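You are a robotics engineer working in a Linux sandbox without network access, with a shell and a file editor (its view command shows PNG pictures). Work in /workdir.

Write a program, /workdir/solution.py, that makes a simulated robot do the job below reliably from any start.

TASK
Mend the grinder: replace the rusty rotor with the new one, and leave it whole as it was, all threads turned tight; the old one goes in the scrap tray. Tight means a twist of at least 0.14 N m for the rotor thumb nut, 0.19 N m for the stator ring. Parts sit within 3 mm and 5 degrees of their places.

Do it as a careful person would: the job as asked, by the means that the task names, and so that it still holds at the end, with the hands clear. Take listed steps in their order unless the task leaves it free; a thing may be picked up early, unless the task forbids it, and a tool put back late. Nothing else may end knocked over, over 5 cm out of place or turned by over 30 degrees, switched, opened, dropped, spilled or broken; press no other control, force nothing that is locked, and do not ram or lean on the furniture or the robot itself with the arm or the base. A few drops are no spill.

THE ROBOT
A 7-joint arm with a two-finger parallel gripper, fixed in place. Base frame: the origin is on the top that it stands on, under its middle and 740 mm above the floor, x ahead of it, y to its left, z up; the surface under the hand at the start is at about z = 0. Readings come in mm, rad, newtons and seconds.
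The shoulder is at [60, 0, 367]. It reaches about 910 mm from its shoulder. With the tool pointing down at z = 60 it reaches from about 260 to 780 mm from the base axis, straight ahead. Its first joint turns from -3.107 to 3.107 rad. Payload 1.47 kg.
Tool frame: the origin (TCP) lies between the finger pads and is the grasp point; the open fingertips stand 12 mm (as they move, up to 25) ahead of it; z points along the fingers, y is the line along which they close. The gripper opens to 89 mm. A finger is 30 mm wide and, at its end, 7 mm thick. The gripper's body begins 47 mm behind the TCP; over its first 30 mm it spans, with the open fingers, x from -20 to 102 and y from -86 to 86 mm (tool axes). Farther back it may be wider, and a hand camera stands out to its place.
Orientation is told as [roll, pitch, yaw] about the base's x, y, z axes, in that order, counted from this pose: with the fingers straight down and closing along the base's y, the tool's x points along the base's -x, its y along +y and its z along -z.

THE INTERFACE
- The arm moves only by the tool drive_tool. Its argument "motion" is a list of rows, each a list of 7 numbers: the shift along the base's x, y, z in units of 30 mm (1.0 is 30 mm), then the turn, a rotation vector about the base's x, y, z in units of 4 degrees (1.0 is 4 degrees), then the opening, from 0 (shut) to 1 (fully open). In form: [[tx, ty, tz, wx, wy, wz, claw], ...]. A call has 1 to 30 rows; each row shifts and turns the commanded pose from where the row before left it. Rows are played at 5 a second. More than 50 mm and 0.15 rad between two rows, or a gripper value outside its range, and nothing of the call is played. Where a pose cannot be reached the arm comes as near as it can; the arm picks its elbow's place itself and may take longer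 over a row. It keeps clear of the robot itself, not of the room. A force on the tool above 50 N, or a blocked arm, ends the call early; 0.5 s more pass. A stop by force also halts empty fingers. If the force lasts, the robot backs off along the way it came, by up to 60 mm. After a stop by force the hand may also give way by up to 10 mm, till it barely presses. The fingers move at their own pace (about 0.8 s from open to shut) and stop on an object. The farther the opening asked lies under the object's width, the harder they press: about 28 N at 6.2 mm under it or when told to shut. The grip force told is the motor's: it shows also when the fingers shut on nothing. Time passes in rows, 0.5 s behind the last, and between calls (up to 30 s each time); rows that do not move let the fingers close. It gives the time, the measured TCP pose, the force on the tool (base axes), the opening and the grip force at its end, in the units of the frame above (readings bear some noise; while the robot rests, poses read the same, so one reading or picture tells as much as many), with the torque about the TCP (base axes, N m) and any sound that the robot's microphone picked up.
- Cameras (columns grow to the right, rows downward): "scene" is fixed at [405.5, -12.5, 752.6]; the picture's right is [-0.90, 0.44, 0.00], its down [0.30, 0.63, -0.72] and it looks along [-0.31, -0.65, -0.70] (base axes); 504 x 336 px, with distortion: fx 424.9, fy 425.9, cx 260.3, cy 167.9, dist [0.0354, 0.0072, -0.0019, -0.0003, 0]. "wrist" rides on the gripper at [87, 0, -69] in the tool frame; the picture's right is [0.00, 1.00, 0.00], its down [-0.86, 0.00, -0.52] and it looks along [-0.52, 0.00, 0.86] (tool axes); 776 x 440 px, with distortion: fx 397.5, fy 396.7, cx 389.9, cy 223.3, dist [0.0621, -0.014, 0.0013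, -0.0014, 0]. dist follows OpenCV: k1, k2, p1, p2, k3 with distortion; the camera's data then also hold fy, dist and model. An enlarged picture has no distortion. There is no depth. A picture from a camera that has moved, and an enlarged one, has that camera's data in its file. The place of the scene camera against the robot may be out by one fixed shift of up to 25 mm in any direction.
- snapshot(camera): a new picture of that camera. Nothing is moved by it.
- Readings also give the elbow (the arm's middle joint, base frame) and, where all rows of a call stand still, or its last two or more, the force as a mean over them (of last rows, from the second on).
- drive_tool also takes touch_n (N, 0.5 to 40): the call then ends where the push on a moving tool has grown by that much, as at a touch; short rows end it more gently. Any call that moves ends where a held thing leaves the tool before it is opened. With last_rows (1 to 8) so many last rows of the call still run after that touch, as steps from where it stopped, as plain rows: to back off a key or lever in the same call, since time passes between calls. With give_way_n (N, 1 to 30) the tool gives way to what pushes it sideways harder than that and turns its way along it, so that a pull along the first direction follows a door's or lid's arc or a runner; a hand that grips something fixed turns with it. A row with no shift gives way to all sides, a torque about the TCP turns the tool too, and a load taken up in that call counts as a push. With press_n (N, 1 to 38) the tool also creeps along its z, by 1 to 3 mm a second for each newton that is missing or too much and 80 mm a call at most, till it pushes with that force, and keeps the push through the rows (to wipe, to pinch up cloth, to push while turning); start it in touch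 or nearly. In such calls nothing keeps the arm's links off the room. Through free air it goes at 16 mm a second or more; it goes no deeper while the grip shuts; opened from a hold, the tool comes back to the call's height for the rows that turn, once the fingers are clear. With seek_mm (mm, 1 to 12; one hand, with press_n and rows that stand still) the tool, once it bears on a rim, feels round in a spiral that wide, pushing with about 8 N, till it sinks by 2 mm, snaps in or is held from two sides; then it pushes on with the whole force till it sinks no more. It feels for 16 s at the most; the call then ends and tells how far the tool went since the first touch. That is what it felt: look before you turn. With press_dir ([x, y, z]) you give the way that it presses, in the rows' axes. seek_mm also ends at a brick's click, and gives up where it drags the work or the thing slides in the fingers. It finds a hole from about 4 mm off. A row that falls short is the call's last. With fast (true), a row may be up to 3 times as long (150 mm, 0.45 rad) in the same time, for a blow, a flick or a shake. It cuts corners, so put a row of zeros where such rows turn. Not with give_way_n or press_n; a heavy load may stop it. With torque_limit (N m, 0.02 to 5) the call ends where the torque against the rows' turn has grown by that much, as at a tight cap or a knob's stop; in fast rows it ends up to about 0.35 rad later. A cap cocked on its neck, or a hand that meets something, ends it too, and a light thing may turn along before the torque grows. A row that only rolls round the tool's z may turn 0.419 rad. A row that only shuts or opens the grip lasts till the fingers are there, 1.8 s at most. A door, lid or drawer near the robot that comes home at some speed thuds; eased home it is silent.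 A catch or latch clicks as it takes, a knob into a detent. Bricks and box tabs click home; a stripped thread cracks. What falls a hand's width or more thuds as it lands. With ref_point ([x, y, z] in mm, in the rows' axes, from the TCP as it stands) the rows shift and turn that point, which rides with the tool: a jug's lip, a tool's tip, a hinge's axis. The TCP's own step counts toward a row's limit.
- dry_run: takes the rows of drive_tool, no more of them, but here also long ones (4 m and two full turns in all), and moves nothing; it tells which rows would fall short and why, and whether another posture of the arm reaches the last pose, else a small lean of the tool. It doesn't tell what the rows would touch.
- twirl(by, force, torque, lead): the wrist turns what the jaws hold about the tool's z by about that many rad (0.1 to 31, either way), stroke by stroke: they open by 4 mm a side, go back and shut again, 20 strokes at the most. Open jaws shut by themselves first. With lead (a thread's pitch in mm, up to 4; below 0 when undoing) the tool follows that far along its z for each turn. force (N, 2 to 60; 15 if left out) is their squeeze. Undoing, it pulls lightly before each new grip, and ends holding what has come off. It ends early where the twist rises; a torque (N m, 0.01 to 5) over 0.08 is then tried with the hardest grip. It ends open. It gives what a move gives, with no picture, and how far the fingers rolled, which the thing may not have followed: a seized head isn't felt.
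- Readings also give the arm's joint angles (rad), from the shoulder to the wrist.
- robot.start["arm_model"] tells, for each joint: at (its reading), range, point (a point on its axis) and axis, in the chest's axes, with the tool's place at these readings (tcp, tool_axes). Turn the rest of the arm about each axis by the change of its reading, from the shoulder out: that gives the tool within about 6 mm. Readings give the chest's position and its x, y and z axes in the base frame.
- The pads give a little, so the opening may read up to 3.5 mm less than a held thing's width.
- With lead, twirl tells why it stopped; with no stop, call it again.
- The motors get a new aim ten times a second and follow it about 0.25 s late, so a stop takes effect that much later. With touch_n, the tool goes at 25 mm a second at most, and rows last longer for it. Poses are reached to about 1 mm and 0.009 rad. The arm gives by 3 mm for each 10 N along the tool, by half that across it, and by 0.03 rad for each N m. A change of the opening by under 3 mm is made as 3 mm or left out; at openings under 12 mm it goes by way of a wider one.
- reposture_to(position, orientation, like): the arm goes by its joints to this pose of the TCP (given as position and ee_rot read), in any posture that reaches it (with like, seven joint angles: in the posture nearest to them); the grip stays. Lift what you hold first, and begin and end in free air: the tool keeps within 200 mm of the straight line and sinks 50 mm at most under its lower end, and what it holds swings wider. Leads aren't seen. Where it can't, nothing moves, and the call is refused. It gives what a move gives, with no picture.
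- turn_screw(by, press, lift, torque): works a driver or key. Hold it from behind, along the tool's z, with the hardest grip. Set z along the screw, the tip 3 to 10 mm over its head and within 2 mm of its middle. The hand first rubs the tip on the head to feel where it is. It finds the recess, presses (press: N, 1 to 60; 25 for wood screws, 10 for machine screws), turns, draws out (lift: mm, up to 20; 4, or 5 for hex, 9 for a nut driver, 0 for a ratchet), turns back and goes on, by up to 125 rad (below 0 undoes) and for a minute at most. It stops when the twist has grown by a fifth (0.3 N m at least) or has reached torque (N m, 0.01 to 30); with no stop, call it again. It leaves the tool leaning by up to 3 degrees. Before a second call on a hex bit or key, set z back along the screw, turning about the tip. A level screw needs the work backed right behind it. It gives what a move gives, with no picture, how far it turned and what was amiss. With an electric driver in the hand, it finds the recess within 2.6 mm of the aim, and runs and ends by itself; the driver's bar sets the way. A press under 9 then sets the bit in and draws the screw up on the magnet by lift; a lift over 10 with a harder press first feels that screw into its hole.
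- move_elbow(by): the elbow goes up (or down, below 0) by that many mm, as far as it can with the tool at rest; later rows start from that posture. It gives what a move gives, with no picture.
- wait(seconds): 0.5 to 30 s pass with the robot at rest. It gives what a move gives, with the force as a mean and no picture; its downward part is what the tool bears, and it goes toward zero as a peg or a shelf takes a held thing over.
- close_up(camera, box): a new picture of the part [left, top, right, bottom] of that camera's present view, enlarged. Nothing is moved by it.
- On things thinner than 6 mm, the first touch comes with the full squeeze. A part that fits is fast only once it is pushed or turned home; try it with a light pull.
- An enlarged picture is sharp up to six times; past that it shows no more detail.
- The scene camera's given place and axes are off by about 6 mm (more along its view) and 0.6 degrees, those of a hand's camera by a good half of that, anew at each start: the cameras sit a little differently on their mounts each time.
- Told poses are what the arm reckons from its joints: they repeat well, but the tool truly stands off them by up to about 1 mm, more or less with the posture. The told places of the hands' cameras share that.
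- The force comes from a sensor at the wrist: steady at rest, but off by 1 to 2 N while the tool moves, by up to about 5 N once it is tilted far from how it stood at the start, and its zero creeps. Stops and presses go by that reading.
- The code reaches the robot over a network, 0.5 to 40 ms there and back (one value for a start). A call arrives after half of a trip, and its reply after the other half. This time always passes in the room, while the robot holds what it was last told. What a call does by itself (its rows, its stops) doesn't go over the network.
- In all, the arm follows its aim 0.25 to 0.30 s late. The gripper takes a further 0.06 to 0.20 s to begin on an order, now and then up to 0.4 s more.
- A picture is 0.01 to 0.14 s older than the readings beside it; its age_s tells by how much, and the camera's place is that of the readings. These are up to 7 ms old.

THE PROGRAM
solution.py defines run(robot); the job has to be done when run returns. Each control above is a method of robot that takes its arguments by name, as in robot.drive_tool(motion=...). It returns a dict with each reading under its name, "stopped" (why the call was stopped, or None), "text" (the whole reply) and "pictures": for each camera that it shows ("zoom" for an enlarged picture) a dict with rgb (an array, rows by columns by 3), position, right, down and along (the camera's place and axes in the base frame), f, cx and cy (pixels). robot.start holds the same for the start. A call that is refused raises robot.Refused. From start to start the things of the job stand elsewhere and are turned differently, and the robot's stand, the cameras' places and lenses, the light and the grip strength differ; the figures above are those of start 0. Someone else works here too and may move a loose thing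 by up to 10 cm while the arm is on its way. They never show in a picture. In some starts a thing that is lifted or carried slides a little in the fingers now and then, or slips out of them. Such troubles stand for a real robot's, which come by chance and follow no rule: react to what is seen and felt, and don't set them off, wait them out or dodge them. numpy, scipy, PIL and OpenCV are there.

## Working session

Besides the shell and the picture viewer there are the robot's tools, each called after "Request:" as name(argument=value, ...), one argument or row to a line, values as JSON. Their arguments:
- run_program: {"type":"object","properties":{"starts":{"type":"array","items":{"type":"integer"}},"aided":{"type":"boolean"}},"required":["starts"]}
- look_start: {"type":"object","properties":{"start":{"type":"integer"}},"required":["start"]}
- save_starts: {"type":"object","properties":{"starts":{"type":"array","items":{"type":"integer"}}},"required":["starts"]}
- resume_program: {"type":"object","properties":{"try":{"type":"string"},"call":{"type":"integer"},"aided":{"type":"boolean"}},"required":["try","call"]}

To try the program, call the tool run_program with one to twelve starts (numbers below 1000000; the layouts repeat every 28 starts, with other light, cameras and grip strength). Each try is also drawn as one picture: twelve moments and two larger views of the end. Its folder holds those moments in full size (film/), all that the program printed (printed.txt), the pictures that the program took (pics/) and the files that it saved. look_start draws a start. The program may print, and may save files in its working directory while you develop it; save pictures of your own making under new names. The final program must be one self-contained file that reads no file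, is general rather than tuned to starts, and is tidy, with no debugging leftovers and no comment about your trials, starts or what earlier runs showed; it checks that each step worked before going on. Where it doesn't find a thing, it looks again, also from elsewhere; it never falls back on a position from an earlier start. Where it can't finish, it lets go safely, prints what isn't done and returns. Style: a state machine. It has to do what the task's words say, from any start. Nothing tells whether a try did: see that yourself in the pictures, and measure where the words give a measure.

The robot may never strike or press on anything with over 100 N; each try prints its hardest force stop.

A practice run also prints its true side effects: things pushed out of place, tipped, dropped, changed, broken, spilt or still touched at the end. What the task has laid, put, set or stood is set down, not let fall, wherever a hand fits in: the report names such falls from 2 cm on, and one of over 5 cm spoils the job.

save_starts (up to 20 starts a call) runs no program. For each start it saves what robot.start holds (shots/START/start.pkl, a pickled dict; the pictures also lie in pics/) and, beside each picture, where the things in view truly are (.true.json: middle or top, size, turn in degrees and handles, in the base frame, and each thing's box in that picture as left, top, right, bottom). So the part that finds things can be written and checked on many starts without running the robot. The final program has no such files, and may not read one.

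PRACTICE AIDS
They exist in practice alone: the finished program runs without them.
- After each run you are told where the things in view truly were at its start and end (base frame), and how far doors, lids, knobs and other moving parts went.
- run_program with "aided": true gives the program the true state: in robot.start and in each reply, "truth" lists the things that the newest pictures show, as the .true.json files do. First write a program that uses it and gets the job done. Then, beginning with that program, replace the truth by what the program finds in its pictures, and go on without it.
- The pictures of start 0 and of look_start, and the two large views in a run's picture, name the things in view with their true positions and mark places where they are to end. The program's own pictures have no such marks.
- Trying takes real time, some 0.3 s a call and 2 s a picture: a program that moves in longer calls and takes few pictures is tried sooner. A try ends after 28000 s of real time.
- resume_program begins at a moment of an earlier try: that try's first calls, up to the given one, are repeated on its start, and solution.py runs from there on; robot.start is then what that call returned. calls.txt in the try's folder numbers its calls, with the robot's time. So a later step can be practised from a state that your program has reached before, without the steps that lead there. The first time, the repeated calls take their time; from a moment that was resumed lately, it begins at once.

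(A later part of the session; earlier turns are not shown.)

```bash
cd /workdir && sed -n 420,900p solution.py
```

```text
        parts = [guess[:3] / 3.5, guess[3:6] / 0.007]
        for view, rays in zip(views, edges):
            view.remount(guess[:6])
            parts.append(apart(view.meet(rays, lid.seat + height), guess[6:]) - radius)
        return np.concatenate(parts)

    radius, height = lid.circles[0]
    guess = np.r_[np.zeros(6), np.mean(feet, 0)[:2]]
    for span in (3.0, 1.5, 1.0):
        edges = [view.edge(foot + [0, 0, height], radius, span) for view, foot in zip(views, feet)]
        guess = least_squares(misses, guess, x_scale=[1] * 3 + [0.005] * 3 + [1] * 2, loss='soft_l1').x
        error = np.median(np.abs(misses(guess)[6:]))
        feet = [at(guess[6:], lid.seat)] * len(views)
    return guess[:6], feet[0], error


# ---------------------------------------------------------------- the arm

class Arm:
    """Drives the tool and keeps track of its commanded pose: aim, heading and lean."""

    def __init__(self, robot):
        self.robot, self.now = robot, robot.start
        self.shoulder = np.add(self.now['chest position'], self.now['arm_model']['point'][1])
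        self.opening = min(self.now['grip_width'], FULL_OPENING)
        self.heading = self.bearing(self.position) - self.now['joint angles'][6]
        self.adopt_measured_pose()

    @property
    def position(self):
        return np.array(self.now['position'], float)

    @property
    def roll(self):
        """How far the wrist is rolled from the pose in which the camera is on the side away from the shoulder."""
        return self.bearing(self.aim) - self.heading

    @property
    def axes(self):
        return Rotation.from_euler('xyz', self.now['ee_rot']).as_matrix() * [-1, 1, -1]

    @property
    def twisted(self):
        """Whether the upper arm or the forearm has turned over, or is about to."""
        return abs(self.now['joint angles'][2]) > 1.5 or abs(self.now['joint angles'][4]) > 1.3 or self.lean > 1

    def adopt_measured_pose(self):
        self.aim, self.turn = self.position, Rotation.from_euler('xyz', self.now['ee_rot'])
        self.heading += wrap(self.now['ee_rot'][2] - np.pi - self.heading)
        self.lean = self.now['ee_rot'][1] if self.now['ee_rot'][1] > 0.03 else 0.0

    def bearing(self, point):
        return np.arctan2(point[1] - self.shoulder[1], point[0] - self.shoulder[0])

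    def reach(self, z, lean=0.0, roll=0.0):
        """How far from the shoulder's axis the TCP gets at that height, with a margin."""
        distances, drop = np.arange(NEAREST, 920), self.shoulder[2] - z
        along = drop * np.cos(lean) + distances * np.sin(lean) * np.cos(roll)
        across = np.sqrt(np.maximum(distances ** 2 + drop ** 2 - along ** 2, 0))
        return distances[np.hypot(along - WRIST[0], across - WRIST[1]) < ARM_LENGTH].max(initial=NEAREST)

    def lean_for(self, point):
        """The least lean with which the TCP reaches the point."""
        distance = apart(point, self.shoulder)
        return next((lean for lean in np.arange(0, 0.7, 0.05) if self.reach(point[2], lean) >= distance), 0.7)

    def within_reach(self, point, heading=0.0, lean=0.0):
        """The nearest point on the same bearing and at the same height that the TCP gets to."""
        bearing = self.bearing(point)
        distance = np.clip(apart(point, self.shoulder), NEAREST, self.reach(point[2], lean, bearing - heading))
        return at(self.shoulder[:2] + distance * unit(bearing), point[2])

    def play(self, poses, **limits):
        """Goes through (aim, heading, lean) poses. Tells whether one of the given limits stopped it."""
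        for first in range(0, len(poses), 30):
            rows, origin, last_aim, last_turn = [], self.aim, self.aim, self.turn
            for aim, heading, lean in poses[first:first + 30]:
                turn = attitude(heading, lean)
                rotation = (turn * last_turn.inv()).as_rotvec() / np.radians(4)
                rows.append([*(aim - last_aim) / 30, *rotation, self.opening / FULL_OPENING])
                last_aim, last_turn = aim, turn
            self.now = self.robot.drive_tool(motion=np.array(rows).tolist(), **limits)
            self.aim, self.turn, self.heading, self.lean = aim, turn, heading, lean
            stopped, text = self.now['stopped'], self.now['text']
            if "row's line" in text:
                way = (aim - origin) / max(np.linalg.norm(aim - origin), 1e-6)
                self.aim = origin + way * ((self.position - origin) @ way)
            elif stopped or 'out of reach' in text or 'press_n' in limits:
                self.adopt_measured_pose()
            if limits and stopped and ('asked' in stopped or 'sank' in stopped):
                return True
            if stopped:
                raise Fault(stopped)
            if 'out of reach' in text:
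                raise OutOfReach('a pose is out of reach')
        return False

    def move(self, aim, heading=None, step=40.0, rate=0.13, rest=0, **limits):
        """Goes straight to `aim` in rows of `step` mm and `rate` rad at most, then stands for `rest` rows."""
        shift, turn = aim - self.aim, 0.0 if heading is None else heading - self.heading
        count = int(np.ceil(max(1, np.linalg.norm(shift) / step, abs(turn) / rate)))
        shares = np.minimum(np.arange(1, count + rest + 1) / count, 1)
        return self.play([(self.aim + s * shift, self.heading + s * turn, self.lean) for s in shares], **limits)

    def move_z(self, z, **options):
        return self.move(at(self.aim, z), **options)

    def rise_to(self, z, **options):
        """Goes up with the tool turned as it is, as far as the joints allow that."""
        for _ in range(8):
            with suppress(OutOfReach):
                return self.move(self.within_reach(at(self.aim, z), self.heading, self.lean), **options)
        raise Fault('the hand does not get up')

    def settle(self, aim, heading=None, **options):
        """Comes to rest at `aim` in free air, and makes up for what the commanded place has drifted."""
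        self.move(aim, heading, rest=1, **options)
        if np.linalg.norm(self.position - aim) > 1.1:
            self.aim = self.position
            self.move(aim, rest=1)

    def arc(self, aim, heading, lean, step):
        """The poses from the present one to the given one, on an arc round the shoulder."""
        here = np.array([apart(self.aim, self.shoulder), self.bearing(self.aim), self.aim[2], self.heading, self.lean])
        there = np.array([apart(aim, self.shoulder), self.bearing(aim), aim[2], heading, lean])
        way = there - here
        length = np.linalg.norm([way[0], way[1] * max(here[0], there[0]), way[2]])
        count = int(np.ceil(max(1, length / step, np.hypot(way[3], way[4]) / 0.13)))
        stops = np.linspace(here, there, count + 1)
        return [(at(self.shoulder[:2] + r * unit(b), z), h, tilt) for r, b, z, h, tilt in stops]

    def swing(self, aim, heading, lean):
        self.follow(self.arc(aim, heading, lean, 45)[1:])

    def follow(self, poses):
        self.play([(self.within_reach(*pose), *pose[1:]) for pose in poses])

    def raise_elbow(self, slack=0.7):
        """Long wrist rolls and strong leans let the elbow sink to one side; this brings it up again."""
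        if abs(self.now['joint angles'][2]) > slack:
            self.now = self.robot.move_elbow(by=200)

    def unwind(self):
        """Brings the arm back to its usual posture, high over the table."""
        bearing = self.bearing(self.aim)
        with suppress(Fault):
            self.rise_to(max(self.aim[2], 380))
        if self.position[2] < 300:
            raise Fault('the hand is too low for a change of posture')
        self.now = self.robot.reposture_to(position=at(self.shoulder[:2] + 500 * unit(bearing), 380).tolist(),
                                           orientation=[0, 0, float(wrap(bearing + np.pi))],
                                           like=[float(bearing), 0.1, 0, 1.6, 0, 1.3, 0])
        self.heading = bearing
        self.adopt_measured_pose()

    def travel(self, aim, heading, lean=0.0):
        """Swings the empty hand to a pose, and sees to it that the arm keeps its usual posture."""
        for _ in range(2):
            if self.twisted:
                self.unwind()
            self.raise_elbow()
            self.swing(aim, heading, lean)
            if not self.twisted:
                break

    def set_opening(self, opening):
        self.opening = opening
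        self.move(self.aim)


def hand_outline(opening):
    """Points on those sides of the fingers, the gripper's body and the wrist that may face down, in the tool frame."""
    fingers = [(x, side * (opening / 2 + y), z) for x in (-15, 15) for side in (-1, 1)
               for y, z in ((0, FINGER_AHEAD), (8, FINGER_AHEAD), (14, 0), (22, -20), (35, -35))]
    body = [(x, y, -47) for x in np.linspace(-20, 102, 7) for y in np.linspace(-86, 86, 9)]
    camera = [(115, y, -77) for y in (-50, 0, 50)]
    wrist = [(x, y, z) for z in np.linspace(-77, -300, 7) for x, y in ((-55, 0), (-40, -40), (-40, 40))]
    wrist += [(0, y, z) for z in (-210, -255, -300) for y in (-120, -80, 80, 120)]
    return np.array(fingers + body + camera + wrist, float)


# ---------------------------------------------------------------- the job

class Job:
    """The state machine. Each state is a method that returns the next state."""

    def __init__(self, robot):
        self.robot, self.arm = robot, Arm(robot)
        self.parts = self.lid, self.hopper, self.ring, self.nut, self.old_rotor, self.new_rotor = grinder_parts()
        covers = [self.lid, self.hopper, self.ring, self.nut]
        self.steps = ([(part, 'board') for part in covers] + [(self.old_rotor, 'tray')]
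                      + [(part, 'grinder') for part in [self.new_rotor] + covers[::-1]])
        self.mount = np.zeros(6)
        self.camera_offset = np.zeros(3)    # between the told places of the wrist camera and of the tool
        self.views = []
        self.axis = self.frame = self.tray = self.board = None
        self.leaflet = Leaflet()
        self.rows = [45, -110]  # v of the rows of places in which a lost part is sought
        self.hold = None        # the held part's foot in the tool frame
        self.width = 0.0        # what the fingers should read while they hold it
        self.grip_lean = 0.0    # how the hand leant when it took it
        self.tipped = None      # if it is held tipped: its tilt, and the turn from its top to the camera's side
        self.top_way = 0.0      # where the top of the part that was put down tipped last pointed
        self.faults = 0         # of the present step: how often something went wrong,
        self.missed = []        # where the part was sought or reached for in vain,
        self.spots = []         # where it was to be put down,
        self.headings = []      # and the headings with which the hand did not get it when it had fallen

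    def run(self):
        state = self.find_grinder
        try:
            while state:
                try:
                    state = state()
                except (Fault, self.robot.Refused) as fault:
                    state = self.after_fault(fault)
        except Stuck as reason:
            self.give_up(reason)

    @property
    def part(self):
        return self.steps[0][0]

    # ------------------------------------------------------------ what stands where

    def to_base(self, uv):
        return self.axis + np.asarray(uv, float) @ self.frame

    def to_grinder(self, points):
        return (np.asarray(points)[..., :2] - self.axis) @ self.frame.T

    def on_axis(self, part):
        return part.foot is not None and apart(part.foot, self.axis) < 12

    def place_of(self, part, view):
        """Where the part stands: on the grinder, in the tray or on the board."""
        if self.on_axis(part):
            return 'grinder'
        return 'tray' if self.floor_shows(view, PALE_RED, part.foot, part.radius + np.array([4, 8])) else 'board'

    def standing(self):
        return [part for part in self.parts if part.foot is not None and (self.hold is None or part is not self.part)]

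    def others(self):
        return [part for part in self.standing() if part is not self.part]

    def column_top(self, parts=None):
        """The top of the spindle and of these parts on it; of all standing parts, if none are given."""
        tops = [part.foot[2] + part.height for part in parts or self.standing() if self.on_axis(part)]
        return max([SPINDLE_TOP] + tops)

    def gaps(self, points):
        """How far points are beside and above each of the things that stand about, but for the part in work."""
        uv = self.to_grinder(points)
        blocks = [  # the points as seen from its middle, half sizes, radius of the corners, top
            (uv - (0, 56), (60, 114), 0, PLATE_Z + 2),
            (uv - (0, 115), (40, 60), 0, MOTOR_TOP),
            (uv - (50, 115), (15, 25), 0, SWITCH_TOP),
            (uv - (-55, -22), (22, 12), 0, FLANGE_TOP),
            (uv, (0, 0), 45, FLANGE_TOP),
            (uv, (0, 0), 30, self.column_top()),
            (uv - self.to_grinder(self.tray), (57, 57), 0, TRAY_TOP),
            (uv - self.to_grinder((0, 0)), (0, 0), 200, ROBOT_FOOT_TOP)]
        blocks += [(self.leaflet.offsets(uv) - (0, 90 + top / 2), (self.leaflet.half_width, 120), 0, top)
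                   for top in LEAFLET_STEPS]
        blocks += [(uv - self.to_grinder(part.foot), (0, 0), r, part.foot[2] + h)
                   for part in self.others() for r, h in part.profile]
        outside = np.array([np.abs(offsets) - half for offsets, half, *_ in blocks])
        radii, tops = np.array([block[2:] for block in blocks]).T[..., None, None]
        beside = np.linalg.norm(np.maximum(outside, 0), axis=-1) + np.minimum(outside.max(-1), 0) - radii
        return beside, points[..., 2] - tops

    def clearance(self, outlines):
        """For each outline, its least distance from the things that stand about."""
        return np.maximum(*self.gaps(outlines)).min((0, 2))

    def best_heading(self, foot, wanted, lean, askew=0.0):
        """A heading near the wanted one that leaves the open hand room at the part in work, and how much room.

        With `askew` there has to be room also for the hand turned by that much.
        """
        rolls = np.arange(-2.8, 2.81, 0.1)
        if lean:    # a slight lean is for reaching out; a strong one goes to the side, where the wrist stays high
            rolls = np.zeros(1) if lean < 1 else rolls[np.abs(np.abs(rolls) - 1.5) < 0.55]
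        headings = self.arm.bearing(foot) - rolls
        outline = hand_outline(self.part.opening if self.hold is None else self.width + 20)
        outline -= self.nominal_hold(lean)
        room = np.min([self.clearance(np.array([foot + outline @ tool_axes(h + turn, lean).T for h in headings]))
                       for turn in {0, askew}], 0)
        if lean > 1:
            room[[self.arm.reach(60, lean, roll) < apart(foot, self.arm.shoulder) + 25 for roll in rolls]] = -np.inf
        best = np.argmax(np.minimum(room, 22) + 5 * np.minimum(room, 5) - 4 * np.abs(headings - wanted))
        return headings[best], room[best]

    def nominal_hold(self, lean):
        """The foot of the part in work in the tool frame, so that the fingertips stay above it."""
        height = self.part.grip + 15 * np.sin(lean) - FINGER_AHEAD * (1 - np.cos(lean))
        return tool_axes(0, lean).T @ [12 * np.sin(lean), 0, -height]

    def parking_spot(self, leans, askew=0.0):
        """A bare spot of the board near the grinder, and a heading and a lean with which the hand has room there."""
        plan, bare = self.board
        inside = cv2.distanceTransform(bare.astype(np.uint8), cv2.DIST_L2, 5) * apart(plan[0, 0], plan[0, 1])
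        spots, inside = plan[::4, ::4].reshape(-1, 2), inside[::4, ::4].ravel()
        distance = apart(spots, self.arm.shoulder)
        others = np.min([apart(spots, part.foot) for part in self.standing()], 0)
        near, far = 390 if leans[0] < 1 else 490, self.arm.reach(220) - 10
        radius = self.part.radius
        usable = (inside > radius - 4) & (others > radius + 36) & (distance > near - 90) & (distance < far)
        cramped = (inside <= radius + 5) | (others <= 75) | (distance <= near - 60)
        cost = (apart(spots, self.axis) / 10 + np.maximum(50 - inside, 0) + np.maximum(105 - others, 0) / 2
                + np.maximum(near - distance, 0) / 5 + sum(40 * (apart(spots, tried) < 40) for tried in self.spots))
        cost += 200 * cramped
        for other in self.others():     # a part is better not carried over another one
            cost += 12 * (off_line(other.foot, self.axis, spots) < radius + other.radius + 10)
        for end in (self.tray, self.new_rotor.foot):
            cost += 12 * (off_line(spots, self.axis, end) < radius + self.new_rotor.radius + 10)
        wanted, best, best_cost = self.arm.heading - askew, None, np.inf
        for index, lean in product(np.flatnonzero(usable)[np.argsort(cost[usable])], leans):
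            if cost[index] >= best_cost:
                break
            foot = at(spots[index], BOARD_Z)
            heading, room = self.best_heading(foot, wanted, lean, askew)
            total = cost[index] + 3 * max(20 - room, 0) + 15 * abs(wanted - heading) + 200 * (leans[0] - lean)
            if room > 5 and total < best_cost:
                best, best_cost = (foot, heading, lean), total
        if best is None:
            raise Stuck('there is no room on the board')
        self.spots.append(best[0])
        return best

    def floor_at(self, xy):
        """The height of what a loose part would stand on there."""
        uv, (plan, bare) = self.to_grinder(xy), self.board
        cells = np.clip((xy[..., :2] - plan[0, 0]) / apart(plan[0, 0], plan[0, 1]), 0, len(plan) - 1).astype(int)
        on_plate = (np.abs(uv - (0, 56)) < (60, 114)).all(-1)
        in_tray = np.abs(uv - self.to_grinder(self.tray)).max(-1) < 50
        on_board = filled(without_specks(bare, 7))[cells[..., 0], cells[..., 1]]
        return np.select([on_plate, in_tray, on_board], [PLATE_Z, TRAY_Z, BOARD_Z], TABLE_Z)

    def resting_places(self, middle, reach):
        """Points round `middle` on which a fallen part may lie: those of the free floor, and those on the grinder."""
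        plan = grid(middle, int(reach / 5), 5.0).reshape(-1, 2)
        plan = plan[apart(plan, middle) < reach]
        floor = np.c_[plan, self.floor_at(plan)]
        free = np.all([apart(plan, part.foot) > part.radius + 8 for part in self.others()], 0)
        heights = np.arange(self.column_top(self.others()), FLANGE_TOP - 1, -9)[:6]
        return (floor[free & (self.clearance(floor[:, None] + [0, 0, 35]) > 0)],
                np.vstack([at(plan[apart(plan, self.axis) < 42], z) for z in heights]))

    # ------------------------------------------------------------ moving and looking

    def over_leaflet(self, *places):
        """If one of the places is behind the board, the TCP's height at which the gripper's body clears the leaflet."""
        return LEAFLET_STEPS[-1] - 40 if self.to_grinder(places)[:, 1].max() > BACK_OF_BOARD else 0.0

    def fly(self, aim, heading, lean=0.0):
        """Takes the empty hand to a pose, over everything on the board."""
        arm = self.arm
        cruise = max(max(self.column_top(), MOTOR_TOP) + FINGER_AHEAD + 22, self.over_leaflet(arm.aim, aim))
        if apart(aim, arm.aim) < 15 and abs(heading - arm.heading) < 0.2:
            cruise = min(cruise, aim[2])
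        if arm.aim[2] < cruise - 1:
            arm.rise_to(cruise)
        arm.travel(at(aim, max(cruise, aim[2])), heading, lean)
        arm.settle(arm.within_reach(aim, heading, lean))

    def carry(self, aim, heading, lean=0.0):
        """Takes the held part to above that pose, as low as the things on the way allow."""
        arm, part = self.arm, self.part
        poses = arm.arc(at(aim, arm.aim[2]), heading, lean, 22)
        rim = self.hold + at(part.radius * unit(np.arange(12) * np.pi / 6), 0)
        outline = np.vstack([hand_outline(self.width), rim])
        points = np.array([at(place, 0) + outline @ tool_axes(*turn).T for place, *turn in poses])
        beside, above = self.gaps(points)
        least = np.maximum(np.where(beside < 15, 13 - above, 0).max(0), BOARD_Z + 28 - points[..., 2]).max(1)
        least = np.minimum(np.maximum.accumulate(least), np.maximum.accumulate(least[::-1])[::-1])
        way, z = [], arm.aim[2]
        for start, end, level in zip(poses, poses[1:], np.maximum(least[:-1], least[1:])):
            if abs(level - z) > 10:
                way += [(at(start[0], s), *start[1:]) for s in np.linspace(z, level, int(abs(level - z) / 40) + 2)]
                way += way[-1:] * (level > z).item()
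            way.append((at(end[0], z := level), *end[1:]))
        arm.follow(way + way[-1:])

    def look(self):
        picture = self.robot.snapshot(camera='wrist')['pictures']['wrist']
        return View(dict(picture, position=picture['position'] - self.camera_offset), self.mount)

    def look_from(self, aim, roll=0.0):
        """A picture from a pose near `aim`; the hand leans to see what lies beyond its reach."""
        lean = 0.0 if roll else min(self.arm.lean_for(aim), 0.5)
        self.fly(aim, self.arm.bearing(aim) - roll, lean)
        return self.look()

    def views_round(self, place, z):
        """Pictures of a place from three sides."""
        for roll in (0.0, 1.6, -1.6):
            yield self.look_from(at(place[:2] + (z - 125) * 0.4 * unit(self.arm.bearing(place) - roll), z), roll)

    def board_views(self):
        """Pictures along the board, from high up."""
        across = np.arctan2(*self.frame[1, ::-1])
        for u, side in ((170, -1), (-170, -1), (-100, 1), (100, 1), (300, -1), (-300, -1)):
            aim = self.to_base((u, 45 + 75 * side))
            roll = np.clip(wrap(self.arm.bearing(aim) - across - (side < 0) * np.pi), -2.4, 2.4)
            yield self.look_from(at(aim, 300), roll + 0.01)

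    def find_tray(self, view):
        """The middle of the red tray, if all of it shows."""
        plan = grid(self.axis, 160, 3.0)
        red = filled(largest_patch(view.shows(RED, at(plan, TRAY_TOP - 8))))
        whole = view.colours(at(plan, TRAY_TOP - 8))[1][cv2.dilate(red.astype(np.uint8), np.ones((5, 5))) > 0].all()
        return plan[red].mean(0) if whole and red.sum() * 9 > 95 ** 2 else None

    def in_sight(self, view, points):
        """Which of the points are hidden neither by the fingers nor by the held part."""
        arm = self.arm
        lines = (np.linspace(points, view.eye, 60) - arm.position) @ arm.axes
        x, y, z = np.moveaxis(lines, -1, 0)
        hidden = (np.abs(x) < 17) & (np.abs(np.abs(y) - arm.now['grip_width'] / 2 - 5) < 8) & (z < FINGER_AHEAD + 2)
        if self.hold is not None:
            x, y, z = np.moveaxis((lines - self.hold) @ tool_axes(0, self.grip_lean).T, -1, 0)
            radii, heights = np.transpose(self.part.profile)
            hidden |= np.hypot(x, y) < np.interp(z, heights, radii + 2, left=0, right=0)
        return ~hidden.any(0)

    def floor_shows(self, view, colour, foot, radii):
        """Whether the floor has that colour at these distances from a foot, on the camera's side of it."""
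        ways = unit(self.arm.heading + np.linspace(-1.4, 1.4, 15))[:, None]
        points = at(foot[:2] + ways * np.array(radii)[:, None], foot[2])
        in_sight = self.in_sight(view, points)
        return np.sum(view.shows(colour, points) & in_sight) > 0.75 * in_sight.sum()

    def may_lower(self, view, colour, foot, radii):
        """Whether the place under the held part looks free. Once several did not, the touch alone decides."""
        return self.floor_shows(view, colour, foot, radii) or len(self.spots) > 3

    def expect_part(self, view, reach):
        """The foot of the part in work, which should stand within `reach` of where it was left."""
        part = self.part
        foot = view.find(part, part.foot, reach)
        if foot is None and self.on_axis(part) and part.seat + part.height < SPINDLE_TOP:
            foot = view.find(part, part.foot, 4, least=0.27)    # the spindle hides half of its bore
        if foot is None:
            raise Fault(f'the {part.name} is not where it was left')
        return foot

    def held(self):
        return self.arm.opening == 0 and abs(self.arm.now['grip_width'] - self.width) < 4

    def close_on(self, width, slack=0.0):
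        """Shuts the fingers and checks that they hold something of that width, give or take `slack`."""
        self.arm.set_opening(0)
        self.width = float(np.clip(self.arm.now['grip_width'], width - slack, width + slack))
        if not self.held():
            raise Fault(f'the fingers missed the {self.part.name}')

    def reach_round(self, aim, top, width, slack=0.0):
        """Lowers the open fingers round the part, whose top is at that height, and closes them."""
        arm = self.arm
        arm.move(at(aim, top + FINGER_AHEAD + 12))
        if arm.move(aim, step=6, rest=1, touch_n=5):
            if arm.position[2] > aim[2] + 5:
                raise Fault(f'the fingers met something on their way round the {self.part.name}')
            arm.move_z(arm.position[2] + 1.5)
        self.close_on(width, slack)
        self.hold, self.grip_lean = tool_axes(arm.heading, arm.lean).T @ (self.part.foot - arm.aim), arm.lean

    def check_hold(self):
        """Takes a picture, measures in it how the part sits in the fingers, and returns it."""
        view, arm = self.look(), self.arm
        foot = view.measure(self.part.flanks or self.part.circles, arm.position + arm.axes @ self.hold)
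        if foot is not None:
            hold = arm.axes.T @ (foot - arm.position)
            if abs(hold[1]) < 1.5:
                self.hold = hold * [1, 0, 1]
        return view

    def held_foot(self):
        return self.arm.aim + tool_axes(self.arm.heading, self.arm.lean) @ self.hold
```

```bash
cd /workdir && sed -n 900,1431p solution.py
```

```text
        return self.arm.aim + tool_axes(self.arm.heading, self.arm.lean) @ self.hold

    def aim_for(self, foot, heading, lean=0.0):
        """Where the TCP has to be for the held part to stand at `foot`."""
        return foot - tool_axes(heading, lean) @ self.hold

    def let_go(self, gap=20):
        """Opens the fingers and draws them off the part."""
        arm, part = self.arm, self.part
        if self.hold is not None:
            part.foot = self.held_foot()
            part.turned += arm.heading
        self.hold = self.tipped = None
        arm.set_opening(max(arm.opening, self.width + gap))
        if arm.aim[2] < 220:
            arm.rise_to(arm.aim[2] + 45, step=20)

    # ------------------------------------------------------------ states: getting to know the place

    def find_grinder(self):
        """Looks for the lid: first where the scene camera shows the grinder, then all round the robot."""
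        arm = self.arm
        if abs(arm.now['joint angles'][2]) > 0.4:
            arm.unwind()
        arm.rise_to(max(arm.aim[2], 340))
        middle = spot_grinder(View(self.robot.snapshot(camera='scene')['pictures']['scene']))
        places = [arm.shoulder[:2] + 560 * unit(bearing) for bearing in np.arange(-1.6, 1.7, 0.4)]
        for place in ([] if middle is None else [middle] * 2) + places:
            aim = arm.within_reach(at(place, 330))
            roll = 0.0 if abs(arm.roll) > 1 and apart(aim, arm.aim) < 5 else np.copysign(STROKE, arm.roll)
            arm.travel(aim, arm.bearing(aim) - roll)
            arm.move(aim)
            for foot in (view := self.look()).candidates(self.lid.circles, at(aim, self.lid.seat), 220, 0.5):
                if view.resembles(self.lid, foot):
                    self.axis = foot[:2]
                    return self.calibrate_camera
        raise Stuck('the grinder was not found')

    def calibrate_camera(self):
        """Sees the lid from all sides, which tells how the wrist camera sits and where the spindle is."""
        arm, side = self.arm, np.copysign(1, self.arm.roll)
        views, feet, offsets = [], [], []
        self.camera_offset = np.zeros(3)
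        for roll, z, shift in ((2.4, 225, (0, 0)), (1.2, 320, (-30, 50)), (0.0, 225, (-25, -45)),
                               (-1.2, 290, (-35, 45)), (-2.4, 225, (0, 0))):
            heading = arm.bearing(self.axis) - side * roll
            aim = arm.within_reach(at(self.axis + shift @ unit(heading + np.array([0, np.pi / 2])), z))
            arm.travel(aim, heading)
            arm.move(aim)
            view = View(self.look().picture)
            offsets.append(view.eye - arm.position - arm.axes @ CAMERA)
            for foot in view.candidates(self.lid.circles, at(self.axis, self.lid.seat), 30, 0.4)[:1]:
                views.append(view)
                feet.append(foot)
        if len(views) < 4:
            raise Fault('the lid does not show from all sides')
        self.mount, foot, error = calibrate(views, self.lid, feet)
        if error > 0.5:
            raise Fault('the views of the lid do not agree')
        self.camera_offset = at(np.mean(offsets, 0), 0)
        self.axis = foot[:2] - self.camera_offset[:2]
        self.views = views
        for part in self.parts[:-1]:
            part.foot = at(self.axis, part.seat)

        def plate_match(yaw):
            self.frame = unit(yaw + np.array([0, np.pi / 2]))
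            inside, outside = (at(self.to_base([[(s * u, v) for v in range(-50, 170, 5)] for s in (-1, 1)]), PLATE_Z)
                               for u in (56, 65))
            return sum(view.shows(BLUE, inside).sum() + view.shows(GREEN, outside).sum() for view in views)

        plate_match(max(np.radians(np.arange(360)), key=plate_match))
        return self.survey

    def survey(self):
        """Maps the bare board and finds the tray and the new rotor."""
        plan = grid(self.axis, 110, 4.0)
        bare = np.any([view.shows(GREEN, at(plan, BOARD_Z)) for view in self.views], 0)
        for count, view in enumerate(self.board_views(), 1):
            bare |= view.shows(GREEN, at(plan, BOARD_Z))
            if self.tray is None:
                self.tray = self.find_tray(view)
            if self.new_rotor.foot is None:
                self.new_rotor.foot = view.find(self.new_rotor, at(self.arm.aim, BOARD_Z), 260)
            if count > 1 and self.tray is not None and self.new_rotor.foot is not None:
                self.board = plan, cv2.morphologyEx(bare.astype(np.uint8), cv2.MORPH_CLOSE, np.ones((2, 2))) > 0
                return self.begin_step
        raise Stuck('the scrap tray was not found' if self.tray is None else 'the new rotor was not found')

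    # ------------------------------------------------------------ states: taking a part

    def begin_step(self):
        """A step is a part and where it has to go."""
        if not self.steps:
            return self.finish
        return self.look_at_tray if self.steps[0][1] == 'tray' else self.locate

    def look_at_tray(self):
        """Measures the tray's place anew, while the hand is still empty."""
        tray = self.find_tray(self.look_from(at(self.tray, 250)))
        if tray is None:
            tray = next((t for t in map(self.find_tray, self.board_views()) if t is not None), None)
        if tray is None:
            raise Stuck('the scrap tray was not found')
        self.tray = tray
        return self.locate

    def lean_to_reach(self):
        """The lean that the hand needs at the part in work; 0 if it gets there upright."""
        arm, part = self.arm, self.part
        return arm.lean_for(at(part.foot, 150)) + 0.05 if arm.lean_for(part.foot + [0, 0, part.grip]) else 0.0

    def locate(self):
        """Stands the hand over the part and measures its place."""
        arm, part = self.arm, self.part
        for _ in range(3):
            lean = self.lean_to_reach()
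            if self.on_axis(part):
                heading = arm.bearing(self.axis) - (STROKE if part.pitch else 0.0)
            else:
                wanted = arm.bearing(self.axis) + (STROKE if part.pitch else wrap(part.turned))
                heading = self.best_heading(part.foot, wanted, lean)[0]
            arm.opening = part.opening
            self.fly(part.foot + [0, 0, part.viewed_from], heading, lean)
            view = self.look()
            foot = self.expect_part(view, 30)
            shift, part.foot = apart(foot, part.foot), foot
            if self.steps[0][1] == 'tray' == self.place_of(part, view):
                return self.check_step
            if shift < 6:
                if foot[2] == part.seat:
                    self.axis = foot[:2]
                return self.grasp
        raise Fault(f'the {part.name} is not where it seemed to be')

    def misses_at(self, foot):
        """How often the part in work was not to be had at that place."""
        return sum(np.linalg.norm(foot - spot) < 10 for spot in self.missed)

    def find_standing(self, views, place):
        """The foot of the part in work, if two views agree that it stands on the grinder or near that place."""
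        part, sightings = self.part, []
        areas = [(at(self.axis, part.seat + rise), 12) for rise in range(0, 13, 2)]
        for area in areas + [(at(place, z), 200) for z in (TABLE_Z, BOARD_Z, TRAY_Z, PLATE_Z)]:
            feet = [foot for view in views if (foot := view.find(part, *area)) is not None]
            sightings += [(apart(one, other), (one + other) / 2) for one, other in combinations(feet, 2)]
        for spread, foot in sorted(sightings, key=lambda sighting: sighting[0]):
            on_grinder = foot[2] > PLATE_Z
            missed = self.misses_at(foot) > on_grinder
            taken = not on_grinder and any(apart(foot, other.foot) < 25 for other in self.others())
            if spread < 6 and not missed and not taken and not self.leaflet.covers(self.to_grinder(foot)):
                return foot if on_grinder else at(foot, self.floor_at(foot))
        return None

    def least_likeness(self, pose):
        """Steel hardly stands out from the bare table, so there a fainter sight of the part is worth one try."""
        faint = self.floor_at(pose) == TABLE_Z and all(apart(pose, spot) > 15 for spot in self.missed)
        return self.part.likeness - 0.07 * faint

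    def find_fallen(self, views, place):
        """The pose in which the part in work lies near that place, checked from close by, or None."""
        part = self.part
        guesses = [best_pose(views, part, resting_poses(part, points), self.axis)
                   for points in self.resting_places(place, 170)]
        for score, guess in sorted(guesses, key=lambda guess: -guess[0]):
            if score and score > self.least_likeness(guess) - 0.09:
                near = at(grid(guess, 3, 5.0).reshape(-1, 2), guess[2] - part.underside(guess[5]))
                z = max(self.column_top(self.others()), guess[2] + part.underside(-guess[5])) + 50
                views = list(self.views_round(guess, max(z, self.over_leaflet(guess[:3]))))
                score, pose = best_pose(views, part, np.vstack([guess, resting_poses(part, near)]), self.axis)
                if score and score > self.least_likeness(pose):
                    return pose
                self.arm.rise_to(250)
        return None

    def search(self):
        """Looks for the part from high up: round the place where it was last, then along the board and beside it."""
        part, (plan, bare) = self.part, self.board
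        u, v = self.to_grinder(part.foot)
        along = sorted((-270, -90, 90, 270), key=lambda other: abs(other - u))
        self.arm.rise_to(250)
        for place in self.to_base([(u, min(v, BACK_OF_BOARD))] + [(x, row) for row in self.rows for x in along]):
            views = list(self.views_round(place, 250))
            bare |= np.any([view.shows(GREEN, at(plan, BOARD_Z)) for view in views], 0)
            if (foot := self.find_standing(views, place)) is not None:
                part.foot = foot
                return self.locate
            if (pose := self.find_fallen(views, place)) is not None:
                return partial(self.take_fallen, pose)
        if BACK_OF_BOARD not in self.rows:
            return self.measure_leaflet
        if not self.missed:
            raise Stuck(f'the {part.name} was not found')
        self.missed = []
        return self.search

    def measure_leaflet(self):
        """Finds the leaflet's foot, a long straight edge on the table, so that the search can go on in front of it."""
        plan = grid((0, 300), 200, 2.0)
        edges, counts = 0, 1
        for place in self.to_base([(-130, BACK_OF_BOARD), (130, BACK_OF_BOARD)]):
            for view in self.views_round(place, 280):
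                rgb, seen = view.colours(at(self.to_base(plan), TABLE_Z))
                edges, counts = edges - edge_field(rgb).real * seen, counts + seen
        edges *= (self.floor_at(self.to_base(plan - (0, 20))) == TABLE_Z) / counts     # not the board's own edge
        feet = np.array(list(product(range(-150, 151, 10), range(210, 340, 2), np.arange(-0.42, 0.43, 0.015))))
        lines = feet[:, None, :2] + unit(feet[:, 2:]) * LEAFLET_WIDTH * np.linspace(-0.5, 0.5, 40)[:, None]
        scores = edges[tuple(np.rint((lines - plan[0, 0]) / 2).astype(int).T)].mean(0)
        if scores.max() > 0.35:
            u, v, turn = feet[scores.argmax()]
            self.leaflet = Leaflet((u, v - 5), turn, LEAFLET_WIDTH / 2 + 30)
        self.rows.insert(0, BACK_OF_BOARD)
        return self.search

    def grips(self, pose, lean):
        """The ways to take the part in that pose from above. A leaning hand has only one heading."""
        part, bearing, upright = self.part, self.arm.bearing(pose), pose[5] > 0.75
        yaw, slope = np.arctan2(pose[4], pose[3]), np.hypot(*pose[3:5])
        height, rise, width = part.waist, 8, 2 * part.radius
        if upright:
            height, rise, width = part.grip - FINGER_AHEAD, FINGER_AHEAD + 15 * slope, part.width
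        across = pose[:3] + pose[3:] * (height - part.height / 2) + [0, 0, rise], width
        lengthwise = pose[:3] + [0, 0, 8], part.height
        ways, leeway = [(0, 0.0, *across), (1, np.pi, *across)], np.pi / 2 if lean else 0.3
        if slope < 0.25:
            ways, leeway = ways[:1], np.pi
        elif upright:
            ways, leeway = ways + [(1, side * np.pi / 2, *across) for side in (-1, 1)], np.pi / 4
        elif slope > 0.9:
            ways += [(2 if slope > 0.98 else 9, side * np.pi / 2, *lengthwise) for side in (-1, 1)]
        lowest = part.foot[2] + FINGER_AHEAD + 3 + 15 * np.sin(lean)
        highest = pose[2] + part.underside(-pose[5]) + FINGER_AHEAD - 7
        for (cost, askew, middle, width), roll in product(ways, [0.0] if lean else np.linspace(-2.85, 2.85, 58)):
            heading = bearing - roll
            if (off := abs(wrap(heading - yaw - askew))) > leeway:
                continue
            off *= slope >= 0.25
            opening = min(width + 16 + 0.6 * width * off * slope, FULL_OPENING)
            for shift, lift in product((0, -7, 7, -14, 14), (0, 6, 13)):
                aim = at(middle[:2] + shift * unit(heading), max(middle[2], lowest) + lift)
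                if shift == lift == 0 or (abs((aim - pose[:3])[:2] @ unit(heading)) < 16 and aim[2] < highest):
                    extra = 6 * slope * off + abs(roll) / 6 + (abs(shift) + lift) / 3
                    yield Grip(cost + extra, aim, heading, askew, width, opening)

    def best_grip(self, pose, lean):
        """The handiest grip that has room and has not failed before."""
        def cost(grip):
            outline = grip.aim + hand_outline(grip.opening) @ tool_axes(grip.heading, lean).T
            room = self.clearance(outline[None])[0]
            failed = np.sum(np.cos(np.subtract(self.headings, grip.heading)) > 0.9)
            return grip.cost + max(4 - room, 0) + 20 * (room < 0) + 5 * failed

        return min(self.grips(pose, lean), key=cost)

    def take_fallen(self, pose):
        """Grips a part that has fallen: across its axis, with the camera at its top end, if there is room."""
        arm, part = self.arm, self.part
        if part is self.nut and pose[5] < 0.75 and pose[3:] @ (*unit(self.top_way), 3) < 0:     # its ends look alike
            pose[3:] *= -1
        part.foot = at(pose, max(pose[2] - part.underside(pose[5]), self.floor_at(pose)))
        if self.steps[0][1] == 'tray' and self.floor_at(pose) == TRAY_Z > part.foot[2] - 5:
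            return self.end_step
        self.note(f'the {part.name} does not stand up')
        if pose[5] > 0.99 and part.foot[2] < self.floor_at(pose) + 4 and not self.misses_at(part.foot):
            part.foot[2] = self.floor_at(pose)
            return self.locate
        lean, top = self.lean_to_reach(), pose[2] + part.underside(-pose[5])
        grip = self.best_grip(pose, lean)
        self.headings.append(grip.heading)
        arm.opening = grip.opening
        self.fly(at(grip.aim, max(top + 70, self.column_top() + 45)), grip.heading, lean)
        self.reach_round(grip.aim, top + 5, grip.width, slack=grip.width / 4)
        self.tipped = np.arccos(pose[5]) + lean, grip.askew if abs(self.width - grip.width) < 4 else np.pi
        self.draw_up()
        self.headings = []
        return self.stand_up

    def stand_up(self):
        """Leans the hand till the tipped part is nearly upright, and lets it settle on the board.

        A part that is held the wrong way for that is laid down where there is room to take it anew.
        """
        arm, part, (tilt, askew) = self.arm, self.part, self.tipped
        leans = [0.0] if askew or tilt < 0.3 else np.minimum(tilt, [1.3 if part.radius > 25 else 1.2, 1.05])
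        foot, heading, lean = self.parking_spot(leans, askew)
        aim, bearing = foot - tool_axes(heading, lean) @ self.nominal_hold(lean), arm.bearing(foot)
        self.carry(aim, bearing - np.clip(wrap(bearing - heading - askew), -2.8, 2.8))
        while arm.lean < lean:
            arm.raise_elbow(slack=0.25)
            self.carry(aim, heading, min(arm.lean + 0.35, lean))
        if not arm.move_z(BOARD_Z + 15, step=3, touch_n=3) or not self.held():
            raise Fault(f'the {part.name} did not come down on the board')
        self.let_go()
        part.foot, self.top_way = foot, heading
        return self.search

    def grasp(self):
        """Takes the standing part and checks how it sits in the fingers."""
        arm, part = self.arm, self.part
        hold = self.nominal_hold(arm.lean)
        aim = part.foot - tool_axes(arm.heading, arm.lean) @ hold
        self.reach_round(aim, part.foot[2] + part.height, part.width)
        part.turned -= arm.heading
        self.check_hold()
        if abs(self.hold[0] - hold[0]) > 8:
            self.let_go()
            raise Fault(f'the fingers took the {part.name} by its side')
        return self.unscrew if part.pitch and self.on_axis(part) else self.lift

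    def turn(self, angle, rate, **limits):
        """Turns the held part along its thread; above 0 undoes it. Tells whether a limit stopped it."""
        arm, part = self.arm, self.part
        heading, foot = arm.heading, self.held_foot()
        rise = np.array([0, 0, part.pitch / (2 * np.pi)])
        count = int(np.ceil(abs(angle) / min(rate, 1.5 / (abs(self.hold[0]) + 1))))
        turns = np.linspace(0, angle, count + 1)[1:]
        stopped = arm.play([(self.aim_for(foot + t * rise, heading + t), heading + t, 0.0) for t in turns], **limits)
        part.foot = at(self.axis, part.foot[2]) + (arm.heading - heading) * rise
        if not self.held():
            raise Fault(f'the fingers lost the {part.name}')
        return stopped

    def regrip(self, roll):
        """Takes the part on its thread anew, with the wrist at that roll. Tells how much the grip alone twists it."""
        arm, part = self.arm, self.part
        arm.set_opening(part.width + 12)
        arm.raise_elbow()
        self.hold = self.nominal_hold(0.0)
        heading = arm.bearing(self.axis) - roll
        arm.settle(self.aim_for(part.foot, heading), heading, step=1.5, rate=0.41)
        zero = arm.now['ft_torque'][2]
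        self.close_on(part.width)
        return float(np.clip(arm.now['ft_torque'][2] - zero, -0.1, 0.1))

    def comes_free(self):
        """Whether a light pull raises the held part; if not, the hand goes back."""
        arm = self.arm
        aim, z = arm.aim, arm.position[2]
        arm.move_z(aim[2] + 7, step=1.5, touch_n=9)
        if arm.position[2] > z + 4:
            return True
        arm.move(aim)
        return False

    def unscrew(self):
        """Undoes the part stroke by stroke, till a light pull brings it off its thread."""
        arm, part = self.arm, self.part
        thread_end = part.seat + part.thread - 0.5
        while part.foot[2] < thread_end + 2 * part.pitch:
            if part.foot[2] > thread_end and self.comes_free():
                return self.lift
            if arm.roll < 0.5 - STROKE:
                self.regrip(STROKE)
            self.turn(arm.roll + STROKE, 0.41)
        raise Fault(f'the {part.name} does not come off its thread')

    def draw_up(self):
        """Raises the held part gently off what it stands on."""
        arm, part = self.arm, self.part
        clear = self.column_top() + self.hold[2] + 8 if apart(self.held_foot(), self.axis) < 25 else 0
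        if arm.move_z(max(clear, arm.aim[2] + 8), step=5, touch_n=15):
            raise Fault(f'the {part.name} sticks')
        if not self.held():
            raise Fault(f'the fingers lost the {part.name}')

    def lift(self):
        """Raises the part. One that was taken with a leaning hand is first put down nearer by."""
        self.draw_up()
        goal = 'board' if self.grip_lean else self.steps[0][1]
        return {'board': self.park, 'tray': self.scrap, 'grinder': self.install}[goal]

    # ------------------------------------------------------------ states: putting a part down

    def lower(self, z):
        """Lowers the held part till it touches, which should be with the TCP at z. Tells how much higher that was."""
        if not self.arm.move_z(z + 8, step=6, touch_n=5):
            self.arm.move_z(z - 6, step=1.5, touch_n=4)
        if not self.held():
            raise Fault(f'the fingers lost the {self.part.name}')
        return self.arm.position[2] - z

    def park(self):
        """Stands the held part on a bare spot of the board."""
        part = self.part
        foot, heading, lean = self.parking_spot([self.grip_lean])
        self.carry(self.aim_for(foot, heading, lean), heading, lean)
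        free = self.may_lower(self.check_hold(), GREEN, foot, part.radius + 15 * lean + np.array([-2, 2]))
        if not free or abs(self.lower(self.aim_for(foot, heading, lean)[2])) > 5:
            raise Fault(f'the {part.name} did not come down on the board')
        self.let_go()
        part.foot[2] = BOARD_Z
        return self.check_step

    def scrap(self):
        """Sets the held part down in the tray."""
        arm, part = self.arm, self.part
        heading = arm.bearing(self.tray)
        foot = at(self.tray - (20 * unit(heading) if arm.lean_for(at(self.tray, 45)) else 0), TRAY_Z)
        lean = arm.lean_for(at(foot, 45))
        aim = foot + [0, 0, self.hold[2] * np.cos(lean) + part.radius * np.sin(lean)]
        self.carry(aim, heading, lean)
        if not self.may_lower(self.look(), PALE_RED, foot, (35, 45)) or abs(self.lower(aim[2])) > 8:
            raise Fault(f'the {part.name} did not come down in the tray')
        self.let_go(gap=12)
        part.foot[2] = TRAY_Z
        return self.check_step

    def install(self):
        """Brings the part over the spindle and lowers it to its seat, or to the start of its thread."""
        arm, part = self.arm, self.part
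        bearing = arm.bearing(self.axis)
        roll = -STROKE if part.pitch else np.clip(wrap(bearing + part.turned), -STROKE, STROKE)
        self.carry(self.aim_for(at(self.axis, part.seat), bearing - roll), bearing - roll)
        self.check_hold()
        aim = self.aim_for(at(self.axis, part.seat + part.thread), arm.heading)
        arm.settle(at(aim, self.column_top() + self.hold[2] + 6))
        centred = self.lower(aim[2]) < 1.5 or arm.move(arm.aim, press_n=8, seek_mm=4)
        rise = arm.position[2] - aim[2]
        if part is self.nut and rise < -2.5:
            self.tipped = np.pi, 0.0
            raise Fault(f'the {part.name} is upside down and slides over its thread')
        if not -5 < rise < 2.5 or not self.held() or (part.pitch and (rise < -2.5 or not centred)):
            raise Fault(f'the {part.name} did not go into its place')
        if part.pitch:
            return self.screw_on
        self.let_go()
        part.foot = at(self.axis, part.seat)
        return self.check_step

    def screw_on(self):
        """Runs the part down its thread, slowly at the end, till the twist rises."""
        arm, part = self.arm, self.part
        part.foot = at(self.axis, part.seat + part.thread - 1)
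        arm.move_z(part.foot[2] + self.hold[2])
        done, length = 0.0, 2 * np.pi * (part.thread - 0.5) / part.pitch
        while done < length + 2 * np.pi:
            if arm.roll > STROKE - 0.3:
                if done < 2.5 * STROKE and self.comes_free():
                    break
                self.regrip(-STROKE)
            heading, quick = arm.heading, length - 1.5 - done
            angle = min(STROKE - arm.roll, quick if quick > 0.3 else np.inf)
            stopped = self.turn(-angle, 0.41 if quick > 0.3 else 0.12, torque_limit=1.1 * part.twist)
            done += heading - arm.heading
            part.foot[2] = max(part.foot[2], part.seat)
            if stopped:
                if done < length - np.pi:
                    raise Fault(f'the {part.name} binds on its thread')
                return self.tighten
        raise Fault(f'the {part.name} does not take its thread')

    def tighten(self):
        """Turns the part with a new grip till it resists with more than the twist asked for."""
        part = self.part
        for factor in (1.6, 1.6, 1.25):
            part.foot[2] = part.seat
            twist = self.regrip(-0.5)
            if self.turn(-0.9, 0.04, torque_limit=factor * part.twist - twist):
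                self.let_go()
                part.foot = at(self.axis, part.seat)
                return self.check_step
        raise Fault(f'the {part.name} does not get tight')

    def check_step(self):
        """Looks whether the part stands where it was put."""
        arm, (part, goal) = self.arm, self.steps[0]
        above = at(arm.aim, part.foot[2] + part.viewed_from)
        arm.settle(arm.within_reach(above, arm.heading, arm.lean))
        view = self.look()
        part.foot = foot = self.expect_part(view, 45 if goal == 'tray' else 15)
        if self.place_of(part, view) != goal:
            self.note(f'the {part.name} does not get to the {goal}')
            return self.begin_step
        if goal == 'grinder':
            if apart(foot, self.axis) > 5:
                raise Fault(f'the {part.name} is not seated')
            self.axis = foot[:2]
        return self.end_step

    def end_step(self):
        self.steps.pop(0)
        self.faults, self.missed, self.spots, self.headings = 0, [], [], []
        return self.begin_step

    def finish(self):
        with suppress(Fault):
            self.arm.rise_to(330)
        print('The grinder is whole and tight with its new rotor; the rusty one lies in the scrap tray.')

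    # ------------------------------------------------------------ states: when something goes wrong

    def note(self, fault):
        """Counts a fault of the present step. A held part gets a few more chances to be put down."""
        self.faults += 1
        if self.faults > TRIES + (0 if self.hold is None else 3):
            raise Stuck(fault)

    def after_fault(self, fault):
        self.note(fault)
        return self.find_grinder if self.board is None else self.recover

    def recover(self):
        """Frees the hand, so that the part in work can be taken anew."""
        part = self.part
        if self.hold is None:
            self.missed.append(part.foot)
        if self.hold is None or not self.held():
            self.let_go()
            return self.search
        if part.pitch and apart(self.held_foot(), self.axis) < 5 and not self.comes_free():
            self.let_go()
            part.foot = at(self.axis, np.clip(part.foot[2], part.seat, part.seat + part.thread))
            return self.locate
        self.draw_up()
        return self.park if self.tipped is None else self.stand_up

    def give_up(self, reason):
        """Sets down what the hand holds, draws back and tells what is left to do."""
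        try:
            if self.hold is not None and self.held():
                self.arm.move_z(FINGER_AHEAD, step=3, touch_n=3)
            if self.arm.opening == 0:
                self.let_go()
            self.arm.rise_to(330)
        except (Fault, self.robot.Refused) as fault:
            print(f'The hand could not draw back: {fault}.')
        left = '; '.join(f'{part.name} to the {goal}' for part, goal in self.steps)
        print(f'Not finished: {reason}. Still to do: {left}.')


def run(robot):
    Job(robot).run()
```

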